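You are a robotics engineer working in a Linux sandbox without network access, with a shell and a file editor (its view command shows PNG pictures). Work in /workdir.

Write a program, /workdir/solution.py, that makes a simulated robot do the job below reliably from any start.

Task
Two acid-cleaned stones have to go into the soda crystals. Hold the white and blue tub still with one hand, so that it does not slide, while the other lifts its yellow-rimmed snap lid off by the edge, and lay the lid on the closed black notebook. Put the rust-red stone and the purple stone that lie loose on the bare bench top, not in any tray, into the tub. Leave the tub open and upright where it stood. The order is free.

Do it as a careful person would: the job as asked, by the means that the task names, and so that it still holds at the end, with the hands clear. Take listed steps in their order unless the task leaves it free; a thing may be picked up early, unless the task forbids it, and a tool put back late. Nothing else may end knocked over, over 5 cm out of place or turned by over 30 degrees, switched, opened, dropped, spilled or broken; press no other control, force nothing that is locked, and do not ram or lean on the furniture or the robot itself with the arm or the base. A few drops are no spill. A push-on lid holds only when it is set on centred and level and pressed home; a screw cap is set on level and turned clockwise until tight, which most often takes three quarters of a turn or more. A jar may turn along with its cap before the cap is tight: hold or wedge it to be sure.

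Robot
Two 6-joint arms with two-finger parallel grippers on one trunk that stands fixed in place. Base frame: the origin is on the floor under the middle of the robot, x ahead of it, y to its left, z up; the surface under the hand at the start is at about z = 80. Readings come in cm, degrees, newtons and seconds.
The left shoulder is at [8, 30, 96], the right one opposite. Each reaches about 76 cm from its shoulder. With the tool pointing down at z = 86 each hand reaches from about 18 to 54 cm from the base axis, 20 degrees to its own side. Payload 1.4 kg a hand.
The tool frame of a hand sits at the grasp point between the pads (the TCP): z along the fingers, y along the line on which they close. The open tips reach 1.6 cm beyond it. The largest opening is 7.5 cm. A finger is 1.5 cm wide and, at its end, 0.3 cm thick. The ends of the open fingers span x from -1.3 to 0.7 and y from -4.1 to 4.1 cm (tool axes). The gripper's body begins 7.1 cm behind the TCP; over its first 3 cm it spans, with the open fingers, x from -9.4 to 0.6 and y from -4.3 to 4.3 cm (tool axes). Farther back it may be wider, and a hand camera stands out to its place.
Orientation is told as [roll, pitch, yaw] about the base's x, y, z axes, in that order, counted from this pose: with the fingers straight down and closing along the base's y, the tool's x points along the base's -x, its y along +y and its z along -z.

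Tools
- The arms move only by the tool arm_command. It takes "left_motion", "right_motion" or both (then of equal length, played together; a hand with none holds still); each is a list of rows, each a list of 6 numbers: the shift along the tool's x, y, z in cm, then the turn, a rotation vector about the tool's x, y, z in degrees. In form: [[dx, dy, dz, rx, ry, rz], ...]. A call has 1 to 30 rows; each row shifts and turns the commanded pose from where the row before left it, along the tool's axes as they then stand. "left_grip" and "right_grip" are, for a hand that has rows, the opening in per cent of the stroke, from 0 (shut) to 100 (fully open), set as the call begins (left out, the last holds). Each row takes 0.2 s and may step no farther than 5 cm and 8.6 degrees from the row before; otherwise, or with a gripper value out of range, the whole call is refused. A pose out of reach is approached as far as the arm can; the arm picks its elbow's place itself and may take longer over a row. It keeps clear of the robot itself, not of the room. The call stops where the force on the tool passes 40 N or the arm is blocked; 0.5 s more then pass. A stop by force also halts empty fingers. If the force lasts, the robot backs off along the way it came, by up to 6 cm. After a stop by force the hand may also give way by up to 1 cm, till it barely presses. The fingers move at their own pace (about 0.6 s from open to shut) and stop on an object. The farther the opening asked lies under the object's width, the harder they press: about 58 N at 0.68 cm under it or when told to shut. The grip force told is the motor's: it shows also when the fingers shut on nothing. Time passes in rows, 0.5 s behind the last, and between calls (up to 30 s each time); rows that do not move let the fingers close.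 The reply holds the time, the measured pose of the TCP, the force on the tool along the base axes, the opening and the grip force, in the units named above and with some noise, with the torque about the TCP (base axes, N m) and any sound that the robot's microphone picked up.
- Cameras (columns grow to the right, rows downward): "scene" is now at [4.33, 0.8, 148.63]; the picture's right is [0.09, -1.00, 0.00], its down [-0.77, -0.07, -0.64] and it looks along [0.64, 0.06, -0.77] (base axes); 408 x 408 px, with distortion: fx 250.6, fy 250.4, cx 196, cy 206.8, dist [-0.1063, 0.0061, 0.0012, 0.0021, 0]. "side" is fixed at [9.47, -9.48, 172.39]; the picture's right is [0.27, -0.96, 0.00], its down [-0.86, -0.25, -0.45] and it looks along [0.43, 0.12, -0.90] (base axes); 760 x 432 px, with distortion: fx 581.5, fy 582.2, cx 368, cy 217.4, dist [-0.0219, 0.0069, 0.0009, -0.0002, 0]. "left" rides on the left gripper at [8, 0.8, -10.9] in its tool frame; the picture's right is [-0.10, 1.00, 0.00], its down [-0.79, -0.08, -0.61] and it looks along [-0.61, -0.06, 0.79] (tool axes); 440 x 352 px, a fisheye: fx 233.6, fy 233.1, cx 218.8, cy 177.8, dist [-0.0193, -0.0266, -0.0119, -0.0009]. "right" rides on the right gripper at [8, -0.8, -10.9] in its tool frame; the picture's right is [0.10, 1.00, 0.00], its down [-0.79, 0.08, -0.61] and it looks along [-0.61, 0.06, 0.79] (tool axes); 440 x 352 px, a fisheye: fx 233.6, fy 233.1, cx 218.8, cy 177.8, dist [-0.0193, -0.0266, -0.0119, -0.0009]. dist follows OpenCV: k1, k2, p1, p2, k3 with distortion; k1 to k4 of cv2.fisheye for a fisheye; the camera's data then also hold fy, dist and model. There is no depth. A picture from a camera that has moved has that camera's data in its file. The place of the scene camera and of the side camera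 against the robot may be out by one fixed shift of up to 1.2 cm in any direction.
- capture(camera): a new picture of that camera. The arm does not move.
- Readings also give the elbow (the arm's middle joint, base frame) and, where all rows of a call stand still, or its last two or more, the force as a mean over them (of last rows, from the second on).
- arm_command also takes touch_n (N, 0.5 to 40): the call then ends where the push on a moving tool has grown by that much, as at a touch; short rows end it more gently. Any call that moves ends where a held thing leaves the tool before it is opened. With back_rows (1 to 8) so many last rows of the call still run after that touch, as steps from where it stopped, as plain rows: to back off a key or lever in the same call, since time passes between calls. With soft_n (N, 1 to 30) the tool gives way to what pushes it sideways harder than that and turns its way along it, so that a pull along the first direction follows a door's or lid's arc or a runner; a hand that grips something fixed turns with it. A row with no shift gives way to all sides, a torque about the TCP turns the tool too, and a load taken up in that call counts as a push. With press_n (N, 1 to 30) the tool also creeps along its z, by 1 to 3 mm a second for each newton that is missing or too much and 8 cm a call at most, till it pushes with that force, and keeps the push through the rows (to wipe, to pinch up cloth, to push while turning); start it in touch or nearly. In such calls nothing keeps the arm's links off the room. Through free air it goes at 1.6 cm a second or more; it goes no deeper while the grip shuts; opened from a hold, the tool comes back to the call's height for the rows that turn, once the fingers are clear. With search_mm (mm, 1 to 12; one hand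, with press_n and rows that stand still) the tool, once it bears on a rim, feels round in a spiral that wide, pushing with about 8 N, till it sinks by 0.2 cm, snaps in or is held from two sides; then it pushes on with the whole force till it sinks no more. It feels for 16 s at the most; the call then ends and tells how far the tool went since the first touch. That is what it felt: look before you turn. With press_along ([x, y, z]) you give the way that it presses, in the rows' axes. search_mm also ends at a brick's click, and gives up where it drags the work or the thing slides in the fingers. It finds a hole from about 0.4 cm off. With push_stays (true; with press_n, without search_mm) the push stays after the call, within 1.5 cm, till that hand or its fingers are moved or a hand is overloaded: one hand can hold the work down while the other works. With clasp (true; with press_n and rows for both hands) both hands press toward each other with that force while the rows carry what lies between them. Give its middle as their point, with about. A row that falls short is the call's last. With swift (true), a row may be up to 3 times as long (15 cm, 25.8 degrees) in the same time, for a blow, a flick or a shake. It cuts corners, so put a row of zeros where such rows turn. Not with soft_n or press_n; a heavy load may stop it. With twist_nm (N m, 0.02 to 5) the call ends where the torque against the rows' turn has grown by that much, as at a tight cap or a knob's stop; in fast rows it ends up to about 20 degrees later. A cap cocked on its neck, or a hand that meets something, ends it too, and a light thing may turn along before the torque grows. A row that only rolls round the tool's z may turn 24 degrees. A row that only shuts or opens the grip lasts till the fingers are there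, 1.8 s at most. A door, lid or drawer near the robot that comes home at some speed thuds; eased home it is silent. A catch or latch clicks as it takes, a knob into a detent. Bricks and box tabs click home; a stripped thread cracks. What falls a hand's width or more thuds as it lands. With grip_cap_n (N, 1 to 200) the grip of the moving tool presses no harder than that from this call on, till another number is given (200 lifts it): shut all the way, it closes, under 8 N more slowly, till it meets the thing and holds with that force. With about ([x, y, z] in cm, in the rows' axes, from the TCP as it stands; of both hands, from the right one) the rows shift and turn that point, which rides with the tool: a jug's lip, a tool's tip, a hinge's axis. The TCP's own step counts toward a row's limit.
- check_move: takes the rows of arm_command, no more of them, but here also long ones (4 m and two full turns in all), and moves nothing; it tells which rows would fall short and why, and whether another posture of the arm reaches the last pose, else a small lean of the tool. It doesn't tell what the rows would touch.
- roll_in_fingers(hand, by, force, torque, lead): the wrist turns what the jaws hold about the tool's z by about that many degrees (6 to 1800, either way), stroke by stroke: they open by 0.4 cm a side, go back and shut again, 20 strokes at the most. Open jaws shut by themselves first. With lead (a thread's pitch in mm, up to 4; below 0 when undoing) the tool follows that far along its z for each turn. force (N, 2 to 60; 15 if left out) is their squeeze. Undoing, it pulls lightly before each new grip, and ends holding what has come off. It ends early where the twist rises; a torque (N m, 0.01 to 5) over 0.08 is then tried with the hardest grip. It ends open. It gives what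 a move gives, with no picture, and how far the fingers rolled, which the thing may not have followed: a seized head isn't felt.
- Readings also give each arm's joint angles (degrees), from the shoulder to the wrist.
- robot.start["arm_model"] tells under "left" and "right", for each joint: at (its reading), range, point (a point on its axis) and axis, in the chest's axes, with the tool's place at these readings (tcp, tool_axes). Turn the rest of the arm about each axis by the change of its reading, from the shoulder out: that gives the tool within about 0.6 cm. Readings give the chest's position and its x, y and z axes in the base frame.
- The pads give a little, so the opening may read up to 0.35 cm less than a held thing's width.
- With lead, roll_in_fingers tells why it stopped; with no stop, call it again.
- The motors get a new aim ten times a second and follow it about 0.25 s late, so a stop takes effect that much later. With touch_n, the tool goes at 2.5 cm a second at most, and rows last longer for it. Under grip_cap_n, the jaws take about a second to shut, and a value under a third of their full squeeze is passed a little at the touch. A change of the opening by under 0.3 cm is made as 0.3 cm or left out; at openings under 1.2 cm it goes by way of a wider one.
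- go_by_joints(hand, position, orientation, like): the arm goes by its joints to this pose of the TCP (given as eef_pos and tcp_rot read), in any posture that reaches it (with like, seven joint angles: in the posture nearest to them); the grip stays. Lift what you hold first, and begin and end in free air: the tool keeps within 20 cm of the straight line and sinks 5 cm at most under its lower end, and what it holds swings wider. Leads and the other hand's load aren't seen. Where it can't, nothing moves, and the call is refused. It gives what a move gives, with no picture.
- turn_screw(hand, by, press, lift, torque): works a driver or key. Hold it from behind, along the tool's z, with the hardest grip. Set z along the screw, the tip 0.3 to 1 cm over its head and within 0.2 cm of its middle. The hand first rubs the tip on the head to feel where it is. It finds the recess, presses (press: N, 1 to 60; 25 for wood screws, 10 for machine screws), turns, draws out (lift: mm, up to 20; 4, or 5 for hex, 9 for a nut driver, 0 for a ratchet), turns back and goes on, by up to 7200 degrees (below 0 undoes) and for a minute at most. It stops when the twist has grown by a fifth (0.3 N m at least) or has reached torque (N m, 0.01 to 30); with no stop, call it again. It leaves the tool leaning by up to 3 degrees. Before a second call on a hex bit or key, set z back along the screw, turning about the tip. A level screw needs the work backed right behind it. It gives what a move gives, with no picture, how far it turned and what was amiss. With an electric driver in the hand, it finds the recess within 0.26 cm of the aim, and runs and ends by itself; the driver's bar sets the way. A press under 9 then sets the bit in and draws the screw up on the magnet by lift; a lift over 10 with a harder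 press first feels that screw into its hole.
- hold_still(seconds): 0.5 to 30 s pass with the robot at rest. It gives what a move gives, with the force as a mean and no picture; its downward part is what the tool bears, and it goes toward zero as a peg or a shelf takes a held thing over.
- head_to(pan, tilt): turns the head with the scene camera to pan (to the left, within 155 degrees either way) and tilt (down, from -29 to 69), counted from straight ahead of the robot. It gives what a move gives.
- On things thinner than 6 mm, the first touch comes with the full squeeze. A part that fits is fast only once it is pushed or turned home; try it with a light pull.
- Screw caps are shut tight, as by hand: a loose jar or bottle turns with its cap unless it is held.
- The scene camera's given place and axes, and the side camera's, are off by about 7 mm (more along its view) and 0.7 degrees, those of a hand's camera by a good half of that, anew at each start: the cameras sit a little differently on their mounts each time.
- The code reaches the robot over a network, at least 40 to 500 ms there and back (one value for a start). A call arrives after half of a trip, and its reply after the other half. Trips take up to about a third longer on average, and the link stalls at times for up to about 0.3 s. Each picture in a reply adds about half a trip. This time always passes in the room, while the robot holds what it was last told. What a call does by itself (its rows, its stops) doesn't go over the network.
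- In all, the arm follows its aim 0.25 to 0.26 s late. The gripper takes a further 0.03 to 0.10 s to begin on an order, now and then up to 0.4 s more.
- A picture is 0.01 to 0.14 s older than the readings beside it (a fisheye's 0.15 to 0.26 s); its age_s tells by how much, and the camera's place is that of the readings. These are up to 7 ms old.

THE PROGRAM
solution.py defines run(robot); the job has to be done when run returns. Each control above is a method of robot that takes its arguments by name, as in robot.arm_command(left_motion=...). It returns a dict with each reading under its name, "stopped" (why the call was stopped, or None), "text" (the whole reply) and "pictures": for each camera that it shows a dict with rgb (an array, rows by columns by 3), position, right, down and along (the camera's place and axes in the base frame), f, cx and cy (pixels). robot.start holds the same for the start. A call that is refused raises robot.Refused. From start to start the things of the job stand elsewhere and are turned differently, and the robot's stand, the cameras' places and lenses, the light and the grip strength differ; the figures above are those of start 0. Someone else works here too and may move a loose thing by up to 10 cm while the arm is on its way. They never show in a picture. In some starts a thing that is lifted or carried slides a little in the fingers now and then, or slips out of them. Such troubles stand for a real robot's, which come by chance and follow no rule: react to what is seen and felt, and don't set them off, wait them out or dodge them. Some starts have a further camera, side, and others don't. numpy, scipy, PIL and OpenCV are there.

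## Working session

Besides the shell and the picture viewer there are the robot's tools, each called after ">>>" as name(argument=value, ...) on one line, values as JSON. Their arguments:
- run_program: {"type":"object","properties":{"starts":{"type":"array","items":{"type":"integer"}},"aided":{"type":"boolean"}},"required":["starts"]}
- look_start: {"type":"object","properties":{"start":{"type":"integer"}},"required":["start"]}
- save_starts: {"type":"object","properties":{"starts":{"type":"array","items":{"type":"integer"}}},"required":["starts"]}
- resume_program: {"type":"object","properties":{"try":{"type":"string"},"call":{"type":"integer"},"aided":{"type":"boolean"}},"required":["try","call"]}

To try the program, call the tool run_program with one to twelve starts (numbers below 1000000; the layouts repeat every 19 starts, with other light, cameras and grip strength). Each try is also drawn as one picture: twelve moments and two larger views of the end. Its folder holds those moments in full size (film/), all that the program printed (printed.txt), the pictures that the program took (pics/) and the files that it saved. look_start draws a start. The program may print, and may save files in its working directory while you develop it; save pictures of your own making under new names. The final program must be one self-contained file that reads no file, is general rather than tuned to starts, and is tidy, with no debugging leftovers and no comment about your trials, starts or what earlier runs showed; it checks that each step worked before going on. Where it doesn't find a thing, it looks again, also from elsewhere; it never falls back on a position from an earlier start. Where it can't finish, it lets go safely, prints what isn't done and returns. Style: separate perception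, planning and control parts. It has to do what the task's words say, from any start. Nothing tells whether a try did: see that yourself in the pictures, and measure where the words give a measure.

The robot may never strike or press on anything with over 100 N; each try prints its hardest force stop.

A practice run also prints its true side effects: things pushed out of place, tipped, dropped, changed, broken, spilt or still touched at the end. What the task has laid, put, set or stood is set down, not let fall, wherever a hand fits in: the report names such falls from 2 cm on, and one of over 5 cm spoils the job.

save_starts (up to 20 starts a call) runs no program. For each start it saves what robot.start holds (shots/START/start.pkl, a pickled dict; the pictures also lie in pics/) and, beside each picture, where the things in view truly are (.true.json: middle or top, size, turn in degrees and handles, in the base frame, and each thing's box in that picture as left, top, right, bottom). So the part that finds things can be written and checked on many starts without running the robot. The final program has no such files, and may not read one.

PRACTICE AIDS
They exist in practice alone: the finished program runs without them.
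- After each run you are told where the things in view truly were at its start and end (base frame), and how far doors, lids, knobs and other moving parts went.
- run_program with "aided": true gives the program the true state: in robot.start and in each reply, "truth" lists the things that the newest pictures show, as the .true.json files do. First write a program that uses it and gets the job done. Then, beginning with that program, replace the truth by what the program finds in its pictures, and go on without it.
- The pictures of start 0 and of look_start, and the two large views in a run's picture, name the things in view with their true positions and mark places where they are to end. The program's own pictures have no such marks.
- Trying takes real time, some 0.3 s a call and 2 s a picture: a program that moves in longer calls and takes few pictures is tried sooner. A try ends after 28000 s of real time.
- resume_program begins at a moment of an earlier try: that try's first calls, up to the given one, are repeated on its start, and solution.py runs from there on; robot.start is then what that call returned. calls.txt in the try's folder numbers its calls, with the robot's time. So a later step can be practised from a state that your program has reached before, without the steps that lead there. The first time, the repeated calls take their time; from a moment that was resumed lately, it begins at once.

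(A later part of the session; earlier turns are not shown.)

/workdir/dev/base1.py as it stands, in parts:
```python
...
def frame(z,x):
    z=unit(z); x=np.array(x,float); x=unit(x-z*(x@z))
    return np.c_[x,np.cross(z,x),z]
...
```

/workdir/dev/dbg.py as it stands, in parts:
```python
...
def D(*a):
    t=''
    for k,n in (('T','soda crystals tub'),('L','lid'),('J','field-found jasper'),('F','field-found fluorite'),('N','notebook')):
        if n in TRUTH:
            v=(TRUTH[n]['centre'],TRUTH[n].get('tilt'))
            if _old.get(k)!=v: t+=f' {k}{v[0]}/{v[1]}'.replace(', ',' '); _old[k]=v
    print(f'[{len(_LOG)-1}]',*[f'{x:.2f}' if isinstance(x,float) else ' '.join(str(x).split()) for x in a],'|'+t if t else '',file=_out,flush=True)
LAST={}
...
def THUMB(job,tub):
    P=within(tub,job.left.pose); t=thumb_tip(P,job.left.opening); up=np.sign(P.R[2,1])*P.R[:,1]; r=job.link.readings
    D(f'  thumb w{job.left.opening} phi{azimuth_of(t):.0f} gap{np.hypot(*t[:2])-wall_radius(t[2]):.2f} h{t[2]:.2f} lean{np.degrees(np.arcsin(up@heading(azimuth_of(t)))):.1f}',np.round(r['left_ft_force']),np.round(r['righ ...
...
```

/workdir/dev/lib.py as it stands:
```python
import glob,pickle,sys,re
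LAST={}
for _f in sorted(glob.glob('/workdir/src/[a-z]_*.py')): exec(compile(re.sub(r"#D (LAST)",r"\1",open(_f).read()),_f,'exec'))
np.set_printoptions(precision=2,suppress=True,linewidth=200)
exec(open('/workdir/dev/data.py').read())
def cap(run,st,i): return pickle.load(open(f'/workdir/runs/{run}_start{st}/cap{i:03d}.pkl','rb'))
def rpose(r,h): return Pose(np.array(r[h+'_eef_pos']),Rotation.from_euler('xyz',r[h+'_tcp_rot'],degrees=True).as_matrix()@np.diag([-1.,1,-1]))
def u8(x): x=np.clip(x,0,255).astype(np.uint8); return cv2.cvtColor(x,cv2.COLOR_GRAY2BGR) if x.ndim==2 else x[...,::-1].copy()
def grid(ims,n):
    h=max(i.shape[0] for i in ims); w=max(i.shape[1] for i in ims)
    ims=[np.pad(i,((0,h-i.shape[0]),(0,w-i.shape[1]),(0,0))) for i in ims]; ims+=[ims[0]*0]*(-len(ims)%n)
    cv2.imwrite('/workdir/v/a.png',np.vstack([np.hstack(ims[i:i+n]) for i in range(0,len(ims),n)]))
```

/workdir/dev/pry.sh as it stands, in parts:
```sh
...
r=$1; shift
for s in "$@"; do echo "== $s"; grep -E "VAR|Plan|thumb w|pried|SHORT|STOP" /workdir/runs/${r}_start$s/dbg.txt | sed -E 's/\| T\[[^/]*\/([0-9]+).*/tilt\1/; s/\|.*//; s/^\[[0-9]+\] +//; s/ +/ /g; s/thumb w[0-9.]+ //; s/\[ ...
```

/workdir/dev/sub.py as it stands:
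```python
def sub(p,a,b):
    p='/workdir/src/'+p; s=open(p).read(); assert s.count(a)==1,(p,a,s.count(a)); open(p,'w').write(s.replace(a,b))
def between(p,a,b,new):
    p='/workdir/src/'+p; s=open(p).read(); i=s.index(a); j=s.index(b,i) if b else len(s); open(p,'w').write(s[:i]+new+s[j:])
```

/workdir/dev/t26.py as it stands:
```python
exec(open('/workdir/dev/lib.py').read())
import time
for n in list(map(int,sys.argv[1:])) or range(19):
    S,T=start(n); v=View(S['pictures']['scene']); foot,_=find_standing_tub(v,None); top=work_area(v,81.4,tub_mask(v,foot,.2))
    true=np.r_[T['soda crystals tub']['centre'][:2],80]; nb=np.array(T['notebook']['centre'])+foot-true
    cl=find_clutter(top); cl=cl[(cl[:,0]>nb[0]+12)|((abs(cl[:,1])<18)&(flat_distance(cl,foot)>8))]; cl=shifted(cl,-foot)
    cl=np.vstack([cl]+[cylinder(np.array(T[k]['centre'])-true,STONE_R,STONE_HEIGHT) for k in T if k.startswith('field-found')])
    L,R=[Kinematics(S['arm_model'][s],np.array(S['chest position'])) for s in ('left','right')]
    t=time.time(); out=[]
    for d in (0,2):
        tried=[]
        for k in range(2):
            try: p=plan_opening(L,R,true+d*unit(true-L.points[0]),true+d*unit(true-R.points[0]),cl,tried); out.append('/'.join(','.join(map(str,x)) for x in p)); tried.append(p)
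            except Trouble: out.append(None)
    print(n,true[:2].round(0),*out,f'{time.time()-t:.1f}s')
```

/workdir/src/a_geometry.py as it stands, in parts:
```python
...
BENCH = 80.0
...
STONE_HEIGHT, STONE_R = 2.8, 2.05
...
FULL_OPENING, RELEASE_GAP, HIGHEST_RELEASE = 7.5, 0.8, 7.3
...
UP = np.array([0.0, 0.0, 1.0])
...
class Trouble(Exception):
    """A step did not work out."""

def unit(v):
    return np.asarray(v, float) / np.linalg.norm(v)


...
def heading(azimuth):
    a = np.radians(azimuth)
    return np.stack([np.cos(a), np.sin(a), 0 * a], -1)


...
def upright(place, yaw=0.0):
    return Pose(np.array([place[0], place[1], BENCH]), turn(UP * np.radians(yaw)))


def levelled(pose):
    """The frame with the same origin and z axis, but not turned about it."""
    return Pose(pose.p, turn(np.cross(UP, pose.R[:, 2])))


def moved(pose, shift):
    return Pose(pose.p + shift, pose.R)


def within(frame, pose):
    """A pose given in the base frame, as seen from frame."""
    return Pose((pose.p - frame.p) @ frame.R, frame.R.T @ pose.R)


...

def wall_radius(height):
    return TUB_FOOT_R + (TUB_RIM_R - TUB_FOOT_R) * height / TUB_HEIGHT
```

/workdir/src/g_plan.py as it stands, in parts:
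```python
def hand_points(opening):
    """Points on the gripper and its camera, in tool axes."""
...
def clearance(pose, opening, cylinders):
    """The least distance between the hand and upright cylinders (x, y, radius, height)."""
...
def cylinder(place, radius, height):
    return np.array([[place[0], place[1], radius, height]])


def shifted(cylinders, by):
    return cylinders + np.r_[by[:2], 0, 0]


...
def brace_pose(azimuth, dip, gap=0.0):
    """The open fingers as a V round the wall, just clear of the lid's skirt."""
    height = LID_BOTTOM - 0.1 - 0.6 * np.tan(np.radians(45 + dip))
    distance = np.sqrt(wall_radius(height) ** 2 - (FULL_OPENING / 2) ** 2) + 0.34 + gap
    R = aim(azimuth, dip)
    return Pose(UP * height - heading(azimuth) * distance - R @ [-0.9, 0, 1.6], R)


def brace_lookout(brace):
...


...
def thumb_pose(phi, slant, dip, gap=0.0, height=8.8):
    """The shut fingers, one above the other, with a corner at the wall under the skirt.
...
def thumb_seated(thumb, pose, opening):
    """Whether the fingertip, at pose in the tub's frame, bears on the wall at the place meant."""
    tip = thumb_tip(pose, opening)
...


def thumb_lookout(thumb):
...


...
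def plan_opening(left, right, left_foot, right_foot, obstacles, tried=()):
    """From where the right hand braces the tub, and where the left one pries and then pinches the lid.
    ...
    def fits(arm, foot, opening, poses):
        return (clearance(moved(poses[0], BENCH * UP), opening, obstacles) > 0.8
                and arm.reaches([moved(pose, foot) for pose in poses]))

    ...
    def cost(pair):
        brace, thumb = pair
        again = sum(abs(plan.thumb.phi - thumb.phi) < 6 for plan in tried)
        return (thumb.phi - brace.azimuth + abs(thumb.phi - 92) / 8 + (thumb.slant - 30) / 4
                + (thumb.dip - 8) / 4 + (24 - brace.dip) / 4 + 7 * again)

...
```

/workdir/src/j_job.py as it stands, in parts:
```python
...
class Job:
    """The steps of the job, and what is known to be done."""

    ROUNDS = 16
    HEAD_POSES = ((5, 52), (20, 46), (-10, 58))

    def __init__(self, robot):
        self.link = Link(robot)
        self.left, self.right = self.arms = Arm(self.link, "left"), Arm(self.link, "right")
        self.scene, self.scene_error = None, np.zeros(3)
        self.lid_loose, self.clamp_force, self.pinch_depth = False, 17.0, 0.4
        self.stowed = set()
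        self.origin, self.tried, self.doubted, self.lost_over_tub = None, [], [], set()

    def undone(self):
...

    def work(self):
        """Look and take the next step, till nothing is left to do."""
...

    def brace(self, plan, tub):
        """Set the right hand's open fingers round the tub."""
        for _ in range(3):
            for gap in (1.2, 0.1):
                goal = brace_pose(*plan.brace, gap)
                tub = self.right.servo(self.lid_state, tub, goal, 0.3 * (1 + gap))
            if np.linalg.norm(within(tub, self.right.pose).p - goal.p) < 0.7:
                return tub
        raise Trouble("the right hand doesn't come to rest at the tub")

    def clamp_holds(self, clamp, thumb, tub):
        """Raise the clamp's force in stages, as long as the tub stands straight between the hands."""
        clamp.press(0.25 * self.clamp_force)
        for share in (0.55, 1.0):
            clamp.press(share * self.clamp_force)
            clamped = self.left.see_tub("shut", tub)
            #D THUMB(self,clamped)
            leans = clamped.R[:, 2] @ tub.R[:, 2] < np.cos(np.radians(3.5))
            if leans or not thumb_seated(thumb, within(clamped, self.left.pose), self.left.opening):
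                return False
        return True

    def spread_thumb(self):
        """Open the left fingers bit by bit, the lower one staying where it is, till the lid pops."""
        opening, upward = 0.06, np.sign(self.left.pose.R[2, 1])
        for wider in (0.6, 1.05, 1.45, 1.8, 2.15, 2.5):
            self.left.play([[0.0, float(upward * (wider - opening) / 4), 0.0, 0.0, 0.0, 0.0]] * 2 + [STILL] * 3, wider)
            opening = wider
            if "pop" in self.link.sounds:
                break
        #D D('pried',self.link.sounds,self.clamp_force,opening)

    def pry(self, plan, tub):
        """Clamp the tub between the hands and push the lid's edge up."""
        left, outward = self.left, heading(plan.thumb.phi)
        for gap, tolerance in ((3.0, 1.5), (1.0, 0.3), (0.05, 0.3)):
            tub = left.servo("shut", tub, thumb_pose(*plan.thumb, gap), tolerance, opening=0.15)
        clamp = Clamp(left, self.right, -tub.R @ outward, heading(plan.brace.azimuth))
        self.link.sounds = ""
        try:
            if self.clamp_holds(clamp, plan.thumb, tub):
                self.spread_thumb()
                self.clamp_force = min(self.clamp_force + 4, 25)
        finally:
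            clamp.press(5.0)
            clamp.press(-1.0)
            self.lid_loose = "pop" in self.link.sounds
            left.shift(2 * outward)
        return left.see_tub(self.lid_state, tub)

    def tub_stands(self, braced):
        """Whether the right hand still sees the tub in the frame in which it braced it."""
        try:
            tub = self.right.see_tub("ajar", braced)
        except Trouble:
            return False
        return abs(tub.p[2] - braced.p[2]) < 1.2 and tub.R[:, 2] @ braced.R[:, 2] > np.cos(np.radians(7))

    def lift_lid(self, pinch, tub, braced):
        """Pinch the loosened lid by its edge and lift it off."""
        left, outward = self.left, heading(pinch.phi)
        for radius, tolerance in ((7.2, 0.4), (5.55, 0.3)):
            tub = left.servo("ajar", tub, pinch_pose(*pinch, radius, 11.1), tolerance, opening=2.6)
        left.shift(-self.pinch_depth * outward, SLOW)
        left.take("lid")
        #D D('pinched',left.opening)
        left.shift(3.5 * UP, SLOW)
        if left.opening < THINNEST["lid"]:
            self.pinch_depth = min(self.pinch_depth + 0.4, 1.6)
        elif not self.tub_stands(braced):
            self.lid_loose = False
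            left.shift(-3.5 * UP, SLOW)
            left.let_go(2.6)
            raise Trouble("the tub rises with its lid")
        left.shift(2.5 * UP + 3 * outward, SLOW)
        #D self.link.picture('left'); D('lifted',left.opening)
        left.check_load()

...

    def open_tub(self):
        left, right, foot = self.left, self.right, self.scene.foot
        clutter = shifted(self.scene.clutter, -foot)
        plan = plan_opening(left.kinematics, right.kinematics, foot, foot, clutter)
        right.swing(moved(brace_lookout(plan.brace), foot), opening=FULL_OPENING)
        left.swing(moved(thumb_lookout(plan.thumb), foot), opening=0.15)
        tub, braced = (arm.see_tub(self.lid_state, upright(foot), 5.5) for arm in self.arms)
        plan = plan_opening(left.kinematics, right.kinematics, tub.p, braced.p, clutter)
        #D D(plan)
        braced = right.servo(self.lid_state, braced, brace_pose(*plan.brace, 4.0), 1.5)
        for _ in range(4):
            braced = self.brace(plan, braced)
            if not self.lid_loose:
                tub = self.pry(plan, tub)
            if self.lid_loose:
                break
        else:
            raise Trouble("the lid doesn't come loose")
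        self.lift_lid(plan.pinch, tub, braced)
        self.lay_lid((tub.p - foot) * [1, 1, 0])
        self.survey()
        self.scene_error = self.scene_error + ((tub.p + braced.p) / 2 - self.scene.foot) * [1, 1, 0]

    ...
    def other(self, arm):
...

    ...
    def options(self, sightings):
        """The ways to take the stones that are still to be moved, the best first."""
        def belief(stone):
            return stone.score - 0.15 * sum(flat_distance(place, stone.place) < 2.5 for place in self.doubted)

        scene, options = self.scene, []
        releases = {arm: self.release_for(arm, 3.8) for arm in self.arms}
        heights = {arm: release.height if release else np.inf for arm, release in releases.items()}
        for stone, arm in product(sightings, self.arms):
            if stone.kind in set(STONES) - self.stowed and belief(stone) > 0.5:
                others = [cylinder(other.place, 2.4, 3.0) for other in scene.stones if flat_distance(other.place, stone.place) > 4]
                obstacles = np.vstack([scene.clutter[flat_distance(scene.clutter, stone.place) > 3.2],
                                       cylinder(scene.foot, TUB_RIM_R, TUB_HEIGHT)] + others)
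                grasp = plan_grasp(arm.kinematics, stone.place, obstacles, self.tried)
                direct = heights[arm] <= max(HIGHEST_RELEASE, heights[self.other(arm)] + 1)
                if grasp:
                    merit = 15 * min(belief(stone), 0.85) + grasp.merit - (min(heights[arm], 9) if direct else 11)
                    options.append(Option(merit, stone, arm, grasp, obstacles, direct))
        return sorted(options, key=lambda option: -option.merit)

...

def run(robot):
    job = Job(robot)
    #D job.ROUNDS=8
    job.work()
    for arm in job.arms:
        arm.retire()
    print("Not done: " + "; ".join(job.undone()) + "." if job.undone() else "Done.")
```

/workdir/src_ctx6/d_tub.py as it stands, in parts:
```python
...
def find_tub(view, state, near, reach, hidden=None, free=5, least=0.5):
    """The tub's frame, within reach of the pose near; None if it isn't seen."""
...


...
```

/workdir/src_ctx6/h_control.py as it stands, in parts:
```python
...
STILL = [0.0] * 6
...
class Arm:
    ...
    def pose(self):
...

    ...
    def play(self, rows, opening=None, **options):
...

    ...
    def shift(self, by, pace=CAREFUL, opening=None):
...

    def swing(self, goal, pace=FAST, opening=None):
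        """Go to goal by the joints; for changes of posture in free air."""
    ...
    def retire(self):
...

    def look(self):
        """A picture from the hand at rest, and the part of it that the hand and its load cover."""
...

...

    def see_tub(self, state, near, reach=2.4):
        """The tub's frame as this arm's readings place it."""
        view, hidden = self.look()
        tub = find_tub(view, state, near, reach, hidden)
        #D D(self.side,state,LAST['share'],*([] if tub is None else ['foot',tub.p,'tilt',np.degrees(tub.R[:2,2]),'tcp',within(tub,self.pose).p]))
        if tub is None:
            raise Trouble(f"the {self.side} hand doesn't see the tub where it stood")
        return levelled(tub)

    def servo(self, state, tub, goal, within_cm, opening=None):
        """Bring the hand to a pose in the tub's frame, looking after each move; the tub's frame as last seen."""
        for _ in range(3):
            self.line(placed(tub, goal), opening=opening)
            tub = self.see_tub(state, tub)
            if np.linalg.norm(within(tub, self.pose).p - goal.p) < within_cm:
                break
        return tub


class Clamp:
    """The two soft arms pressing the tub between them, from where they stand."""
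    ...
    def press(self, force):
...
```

```bash
cd /workdir && python3 - <<'EOF'
exec(open('/workdir/dev/lib.py').read())
for dip in (28,24,20,16):
    P=brace_pose(90,dip); pts=P.p+hand_points(7.5)@P.R.T; i=pts[:,2].argmin(); print(dip,P.p,pts[i])
EOF
sed -i 's/obstacles) > 0.8$/obstacles) > 0.5/' src/g_plan.py; python3 dev/t26.py 1 6 25 7 8 4
```

```text
28 [-0.   -6.07  8.12] [  2.   -18.79   4.01]
24 [-0.   -6.09  8.4 ] [  2.   -18.49   3.41]
20 [-0.   -6.09  8.54] [  2.   -18.11   2.7 ]
16 [-0.   -6.08  8.62] [  2.   -17.66   1.96]
1 [63. 12.] 76,20/76,38,12/100,8 68,24/68,55,8/100,8 76,16/76,38,12/100,8 68,24/68,55,8/100,8 2.4s
6 [64. 16.] 72,16/72,55,8/104,8 72,16/80,45,8/104,8 64,16/72,55,8/104,8 64,16/80,45,8/104,8 3.2s
25 [64. 16.] 72,16/72,55,8/104,8 72,16/80,38,12/104,8 64,16/72,55,8/104,8 64,16/80,38,12/104,8 2.6s
7 [40.  9.] 92,24/92,30,8/108,8 84,24/84,30,8/100,8 92,24/92,30,8/108,8 84,24/84,30,8/100,8 0.1s
8 [49.  3.] 92,24/92,30,8/108,8 84,24/84,30,8/100,8 92,24/92,30,8/108,8 84,24/84,30,8/100,8 0.1s
4 [53. 17.] 88,24/88,30,8/104,8 80,24/80,38,8/104,8 84,24/84,30,8/100,8 88,20/92,30,8/108,8 0.8s
```

```bash
cd /workdir && python3 - <<'EOF'
exec(open('/workdir/dev/sub.py').read())
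f='g_plan.py'
sub(f,'''        return (clearance(moved(poses[0], BENCH * UP), opening, obstacles) > 0.5
''','''        return (min(clearance(moved(pose, BENCH * UP), opening, obstacles) for pose in poses[:2]) > 0.5
''')
sub(f,"+ 7 * again)","+ 4 * again)")
f='j_job.py'
sub(f,"self.lid_loose, self.clamp_force, self.pinch_depth = False, 17.0, 0.4","self.lid_loose, self.pried, self.pinch_depth = False, [], 0.4")
sub(f,"    ROUNDS = 16\n","    ROUNDS, PRIES = 16, 10\n")
between(f,'    def clamp_holds','    def tub_stands','''    def clamp_holds(self, clamp, thumb, tub):
        """Raise the clamp's force in stages, as long as the tub stands straight between the hands."""
        force = CLAMP_FORCES[min(len(self.pried), len(CLAMP_FORCES) - 1)]
        #D D('force',force)
        clamp.press(0.25 * force)
        for share in (0.55, 1.0):
            clamp.press(share * force)
            clamped = self.left.spot_tub("shut", tub)
            #D clamped and THUMB(self,clamped)
            if (clamped is None or lean_between(clamped, tub) > 3.5
                    or not thumb_seated(thumb, within(clamped, self.left.pose), self.left.opening)):
                return False
        return True

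    def spread_thumb(self):
        """Open the left fingers bit by bit, the lower one staying where it is, till the lid pops."""
        opening, upward = 0.06, np.sign(self.left.pose.R[2, 1])
        for wider in (0.6, 1.05, 1.45, 1.8, 2.15, 2.5):
            self.left.play([[0.0, float(upward * (wider - opening) / 4), 0.0, 0.0, 0.0, 0.0]] * 2 + [STILL] * 3, wider)
            opening = wider
            if "pop" in self.link.sounds:
                break
        #D D('pried',self.link.sounds,opening)

    def pry(self, plan, tub):
        """Clamp the tub between the hands and push the lid's edge up."""
        left, outward = self.left, heading(plan.thumb.phi)
        for gap, tolerance in ((3.0, 1.5), (1.0, 0.3), (0.05, 0.3)):
            tub = left.servo("shut", tub, thumb_pose(*plan.thumb, gap), tolerance, opening=0.15)
        clamp = Clamp(left, self.right, -tub.R @ outward, heading(plan.brace.azimuth))
        self.link.sounds = ""
        try:
            if self.clamp_holds(clamp, plan.thumb, tub):
                self.spread_thumb()
                #D "pop" in self.link.sounds or THUMB(self,left.see_tub('ajar',tub))
        finally:
            self.pried.append(plan)
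            clamp.press(5.0)
            clamp.press(-1.0)
            self.lid_loose = "pop" in self.link.sounds
            left.shift(2 * outward)
        return left.see_tub(self.lid_state, tub)

''')
between(f,'    def tub_stands','    def lift_lid','''    def tub_stands(self, braced):
        """Whether the right hand still sees the tub in the frame in which it braced it."""
        tub = self.right.spot_tub("ajar", braced)
        return tub is not None and abs(tub.p[2] - braced.p[2]) < 1.2 and lean_between(tub, braced) < 7

''')
between(f,'    def open_tub','        self.lift_lid(plan.pinch','''    def open_tub(self):
        left, right, foot = self.left, self.right, self.scene.foot
        obstacles = shifted(np.vstack([self.scene.clutter] + [stone_cylinder(stone) for stone in self.scene.stones]), -foot)
        plan = plan_opening(left.kinematics, right.kinematics, foot, foot, obstacles, self.pried)
        right.swing(moved(brace_lookout(plan.brace), foot), opening=FULL_OPENING)
        left.swing(moved(thumb_lookout(plan.thumb), foot), opening=0.15)
        tub, braced = (arm.see_tub(self.lid_state, upright(foot), 5.5) for arm in self.arms)
        while True:
            if len(self.pried) >= self.PRIES:
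                raise Stuck("the lid doesn't come loose")
            plan = plan_opening(left.kinematics, right.kinematics, tub.p, braced.p, obstacles, self.pried)
            #D D(plan)
            braced = self.brace(plan.brace, braced)
            if not self.lid_loose:
                tub = self.pry(plan, tub)
            if self.lid_loose:
                break
''')
between(f,'    def brace(self','    def clamp_holds','''    def brace(self, brace, tub):
        """Set the right hand's open fingers round the tub."""
        tub = self.right.servo(self.lid_state, tub, brace_pose(*brace, 4.0), 1.5)
        for _ in range(3):
            for gap in (1.2, 0.1):
                goal = brace_pose(*brace, gap)
                tub = self.right.servo(self.lid_state, tub, goal, 0.3 * (1 + gap))
            if np.linalg.norm(within(tub, self.right.pose).p - goal.p) < 0.7:
                return tub
        raise Trouble("the right hand doesn't come to rest at the tub")

''')
sub(f,"others = [cylinder(other.place, 2.4, 3.0) for other","others = [stone_cylinder(other) for other")
sub('g_plan.py','''def shifted(cylinders''','''def stone_cylinder(stone):
    return cylinder(stone.place, STONE_R + 0.2, STONE_HEIGHT)


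def shifted(cylinders''')
sub('a_geometry.py','''def wall_radius''','''def lean_between(frame, other):
    return np.degrees(np.linalg.norm(frame.R[:, 2] - other.R[:, 2]))


def wall_radius''')
sub('a_geometry.py','''def unit(v)''','''class Stuck(Exception):
    """Trying again would be of no use."""


def unit(v)''')
between('h_control.py','    def see_tub','    def servo','''    def spot_tub(self, state, near, reach=2.4):
        """The tub's frame as this arm's readings place it; None if it isn't seen."""
        view, hidden = self.look()
        tub = find_tub(view, state, near, reach, hidden)
        #D D(self.side,state,LAST['share'],*([] if tub is None else ['foot',tub.p,'tilt',np.degrees(tub.R[:2,2]),'tcp',within(tub,self.pose).p]))
        return tub and levelled(tub)

    def see_tub(self, state, near, reach=2.4):
        tub = self.spot_tub(state, near, reach)
        if tub is None:
            raise Trouble(f"the {self.side} hand doesn't see the tub where it stood")
        return tub

''')
between(f,'def run(robot)','','''def run(robot):
    job = Job(robot)
    #D job.ROUNDS=8
    try:
        job.work()
    except Stuck as stuck:
        print(f"Giving up, as {stuck}.")
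    for arm in job.arms:
        arm.retire()
    print("Not done: " + "; ".join(job.undone()) + "." if job.undone() else "Done.")
''')
EOF
cat > dev/x.py <<'EOF'
CLAMP_FORCES=(16,21,26,31)
EOF
sed -i 's/"VAR|Plan|thumb w/"force |Plan|thumb w/; s/awk .\/VAR|Plan\//sed -E "s\/[a-zA-Z]+=|OpeningPlan|Brace|Thumb|Pinch\/\/g; s\/^\\\\(\\\\(\/Plan (\/" | awk '"'"'\/Plan\//' dev/pry.sh; cat dev/pry.sh; dev/build.sh dev/x.py; python3 dev/t26.py 6
```

```text
#!/bin/bash
r=$1; shift
for s in "$@"; do echo "== $s"; grep -E "force |Plan|thumb w|pried|SHORT|STOP" /workdir/runs/${r}_start$s/dbg.txt | sed -E 's/\| T\[[^/]*\/([0-9]+).*/tilt\1/; s/\|.*//; s/^\[[0-9]+\] +//; s/ +/ /g; s/thumb w[0-9.]+ //; s/\[ /[/g; s/gap/g/; s/lean/l/; s/\. / /g; s/\.\]/]/g; s/\] \[/][/' | sed -E "s/[a-zA-Z]+=|OpeningPlan|Brace|Thumb|Pinch//g; s/^\\(\\(/Plan (/" | awk '/Plan/{printf "\n"} {printf "%s| ",$0}' | cut -c1-${W:-260}; echo; done
6 [64. 16.] 72,16/72,55,16/104,8 72,16/80,45,8/104,8 64,16/72,55,16/104,8 64,16/80,45,8/104,8 5.1s
```

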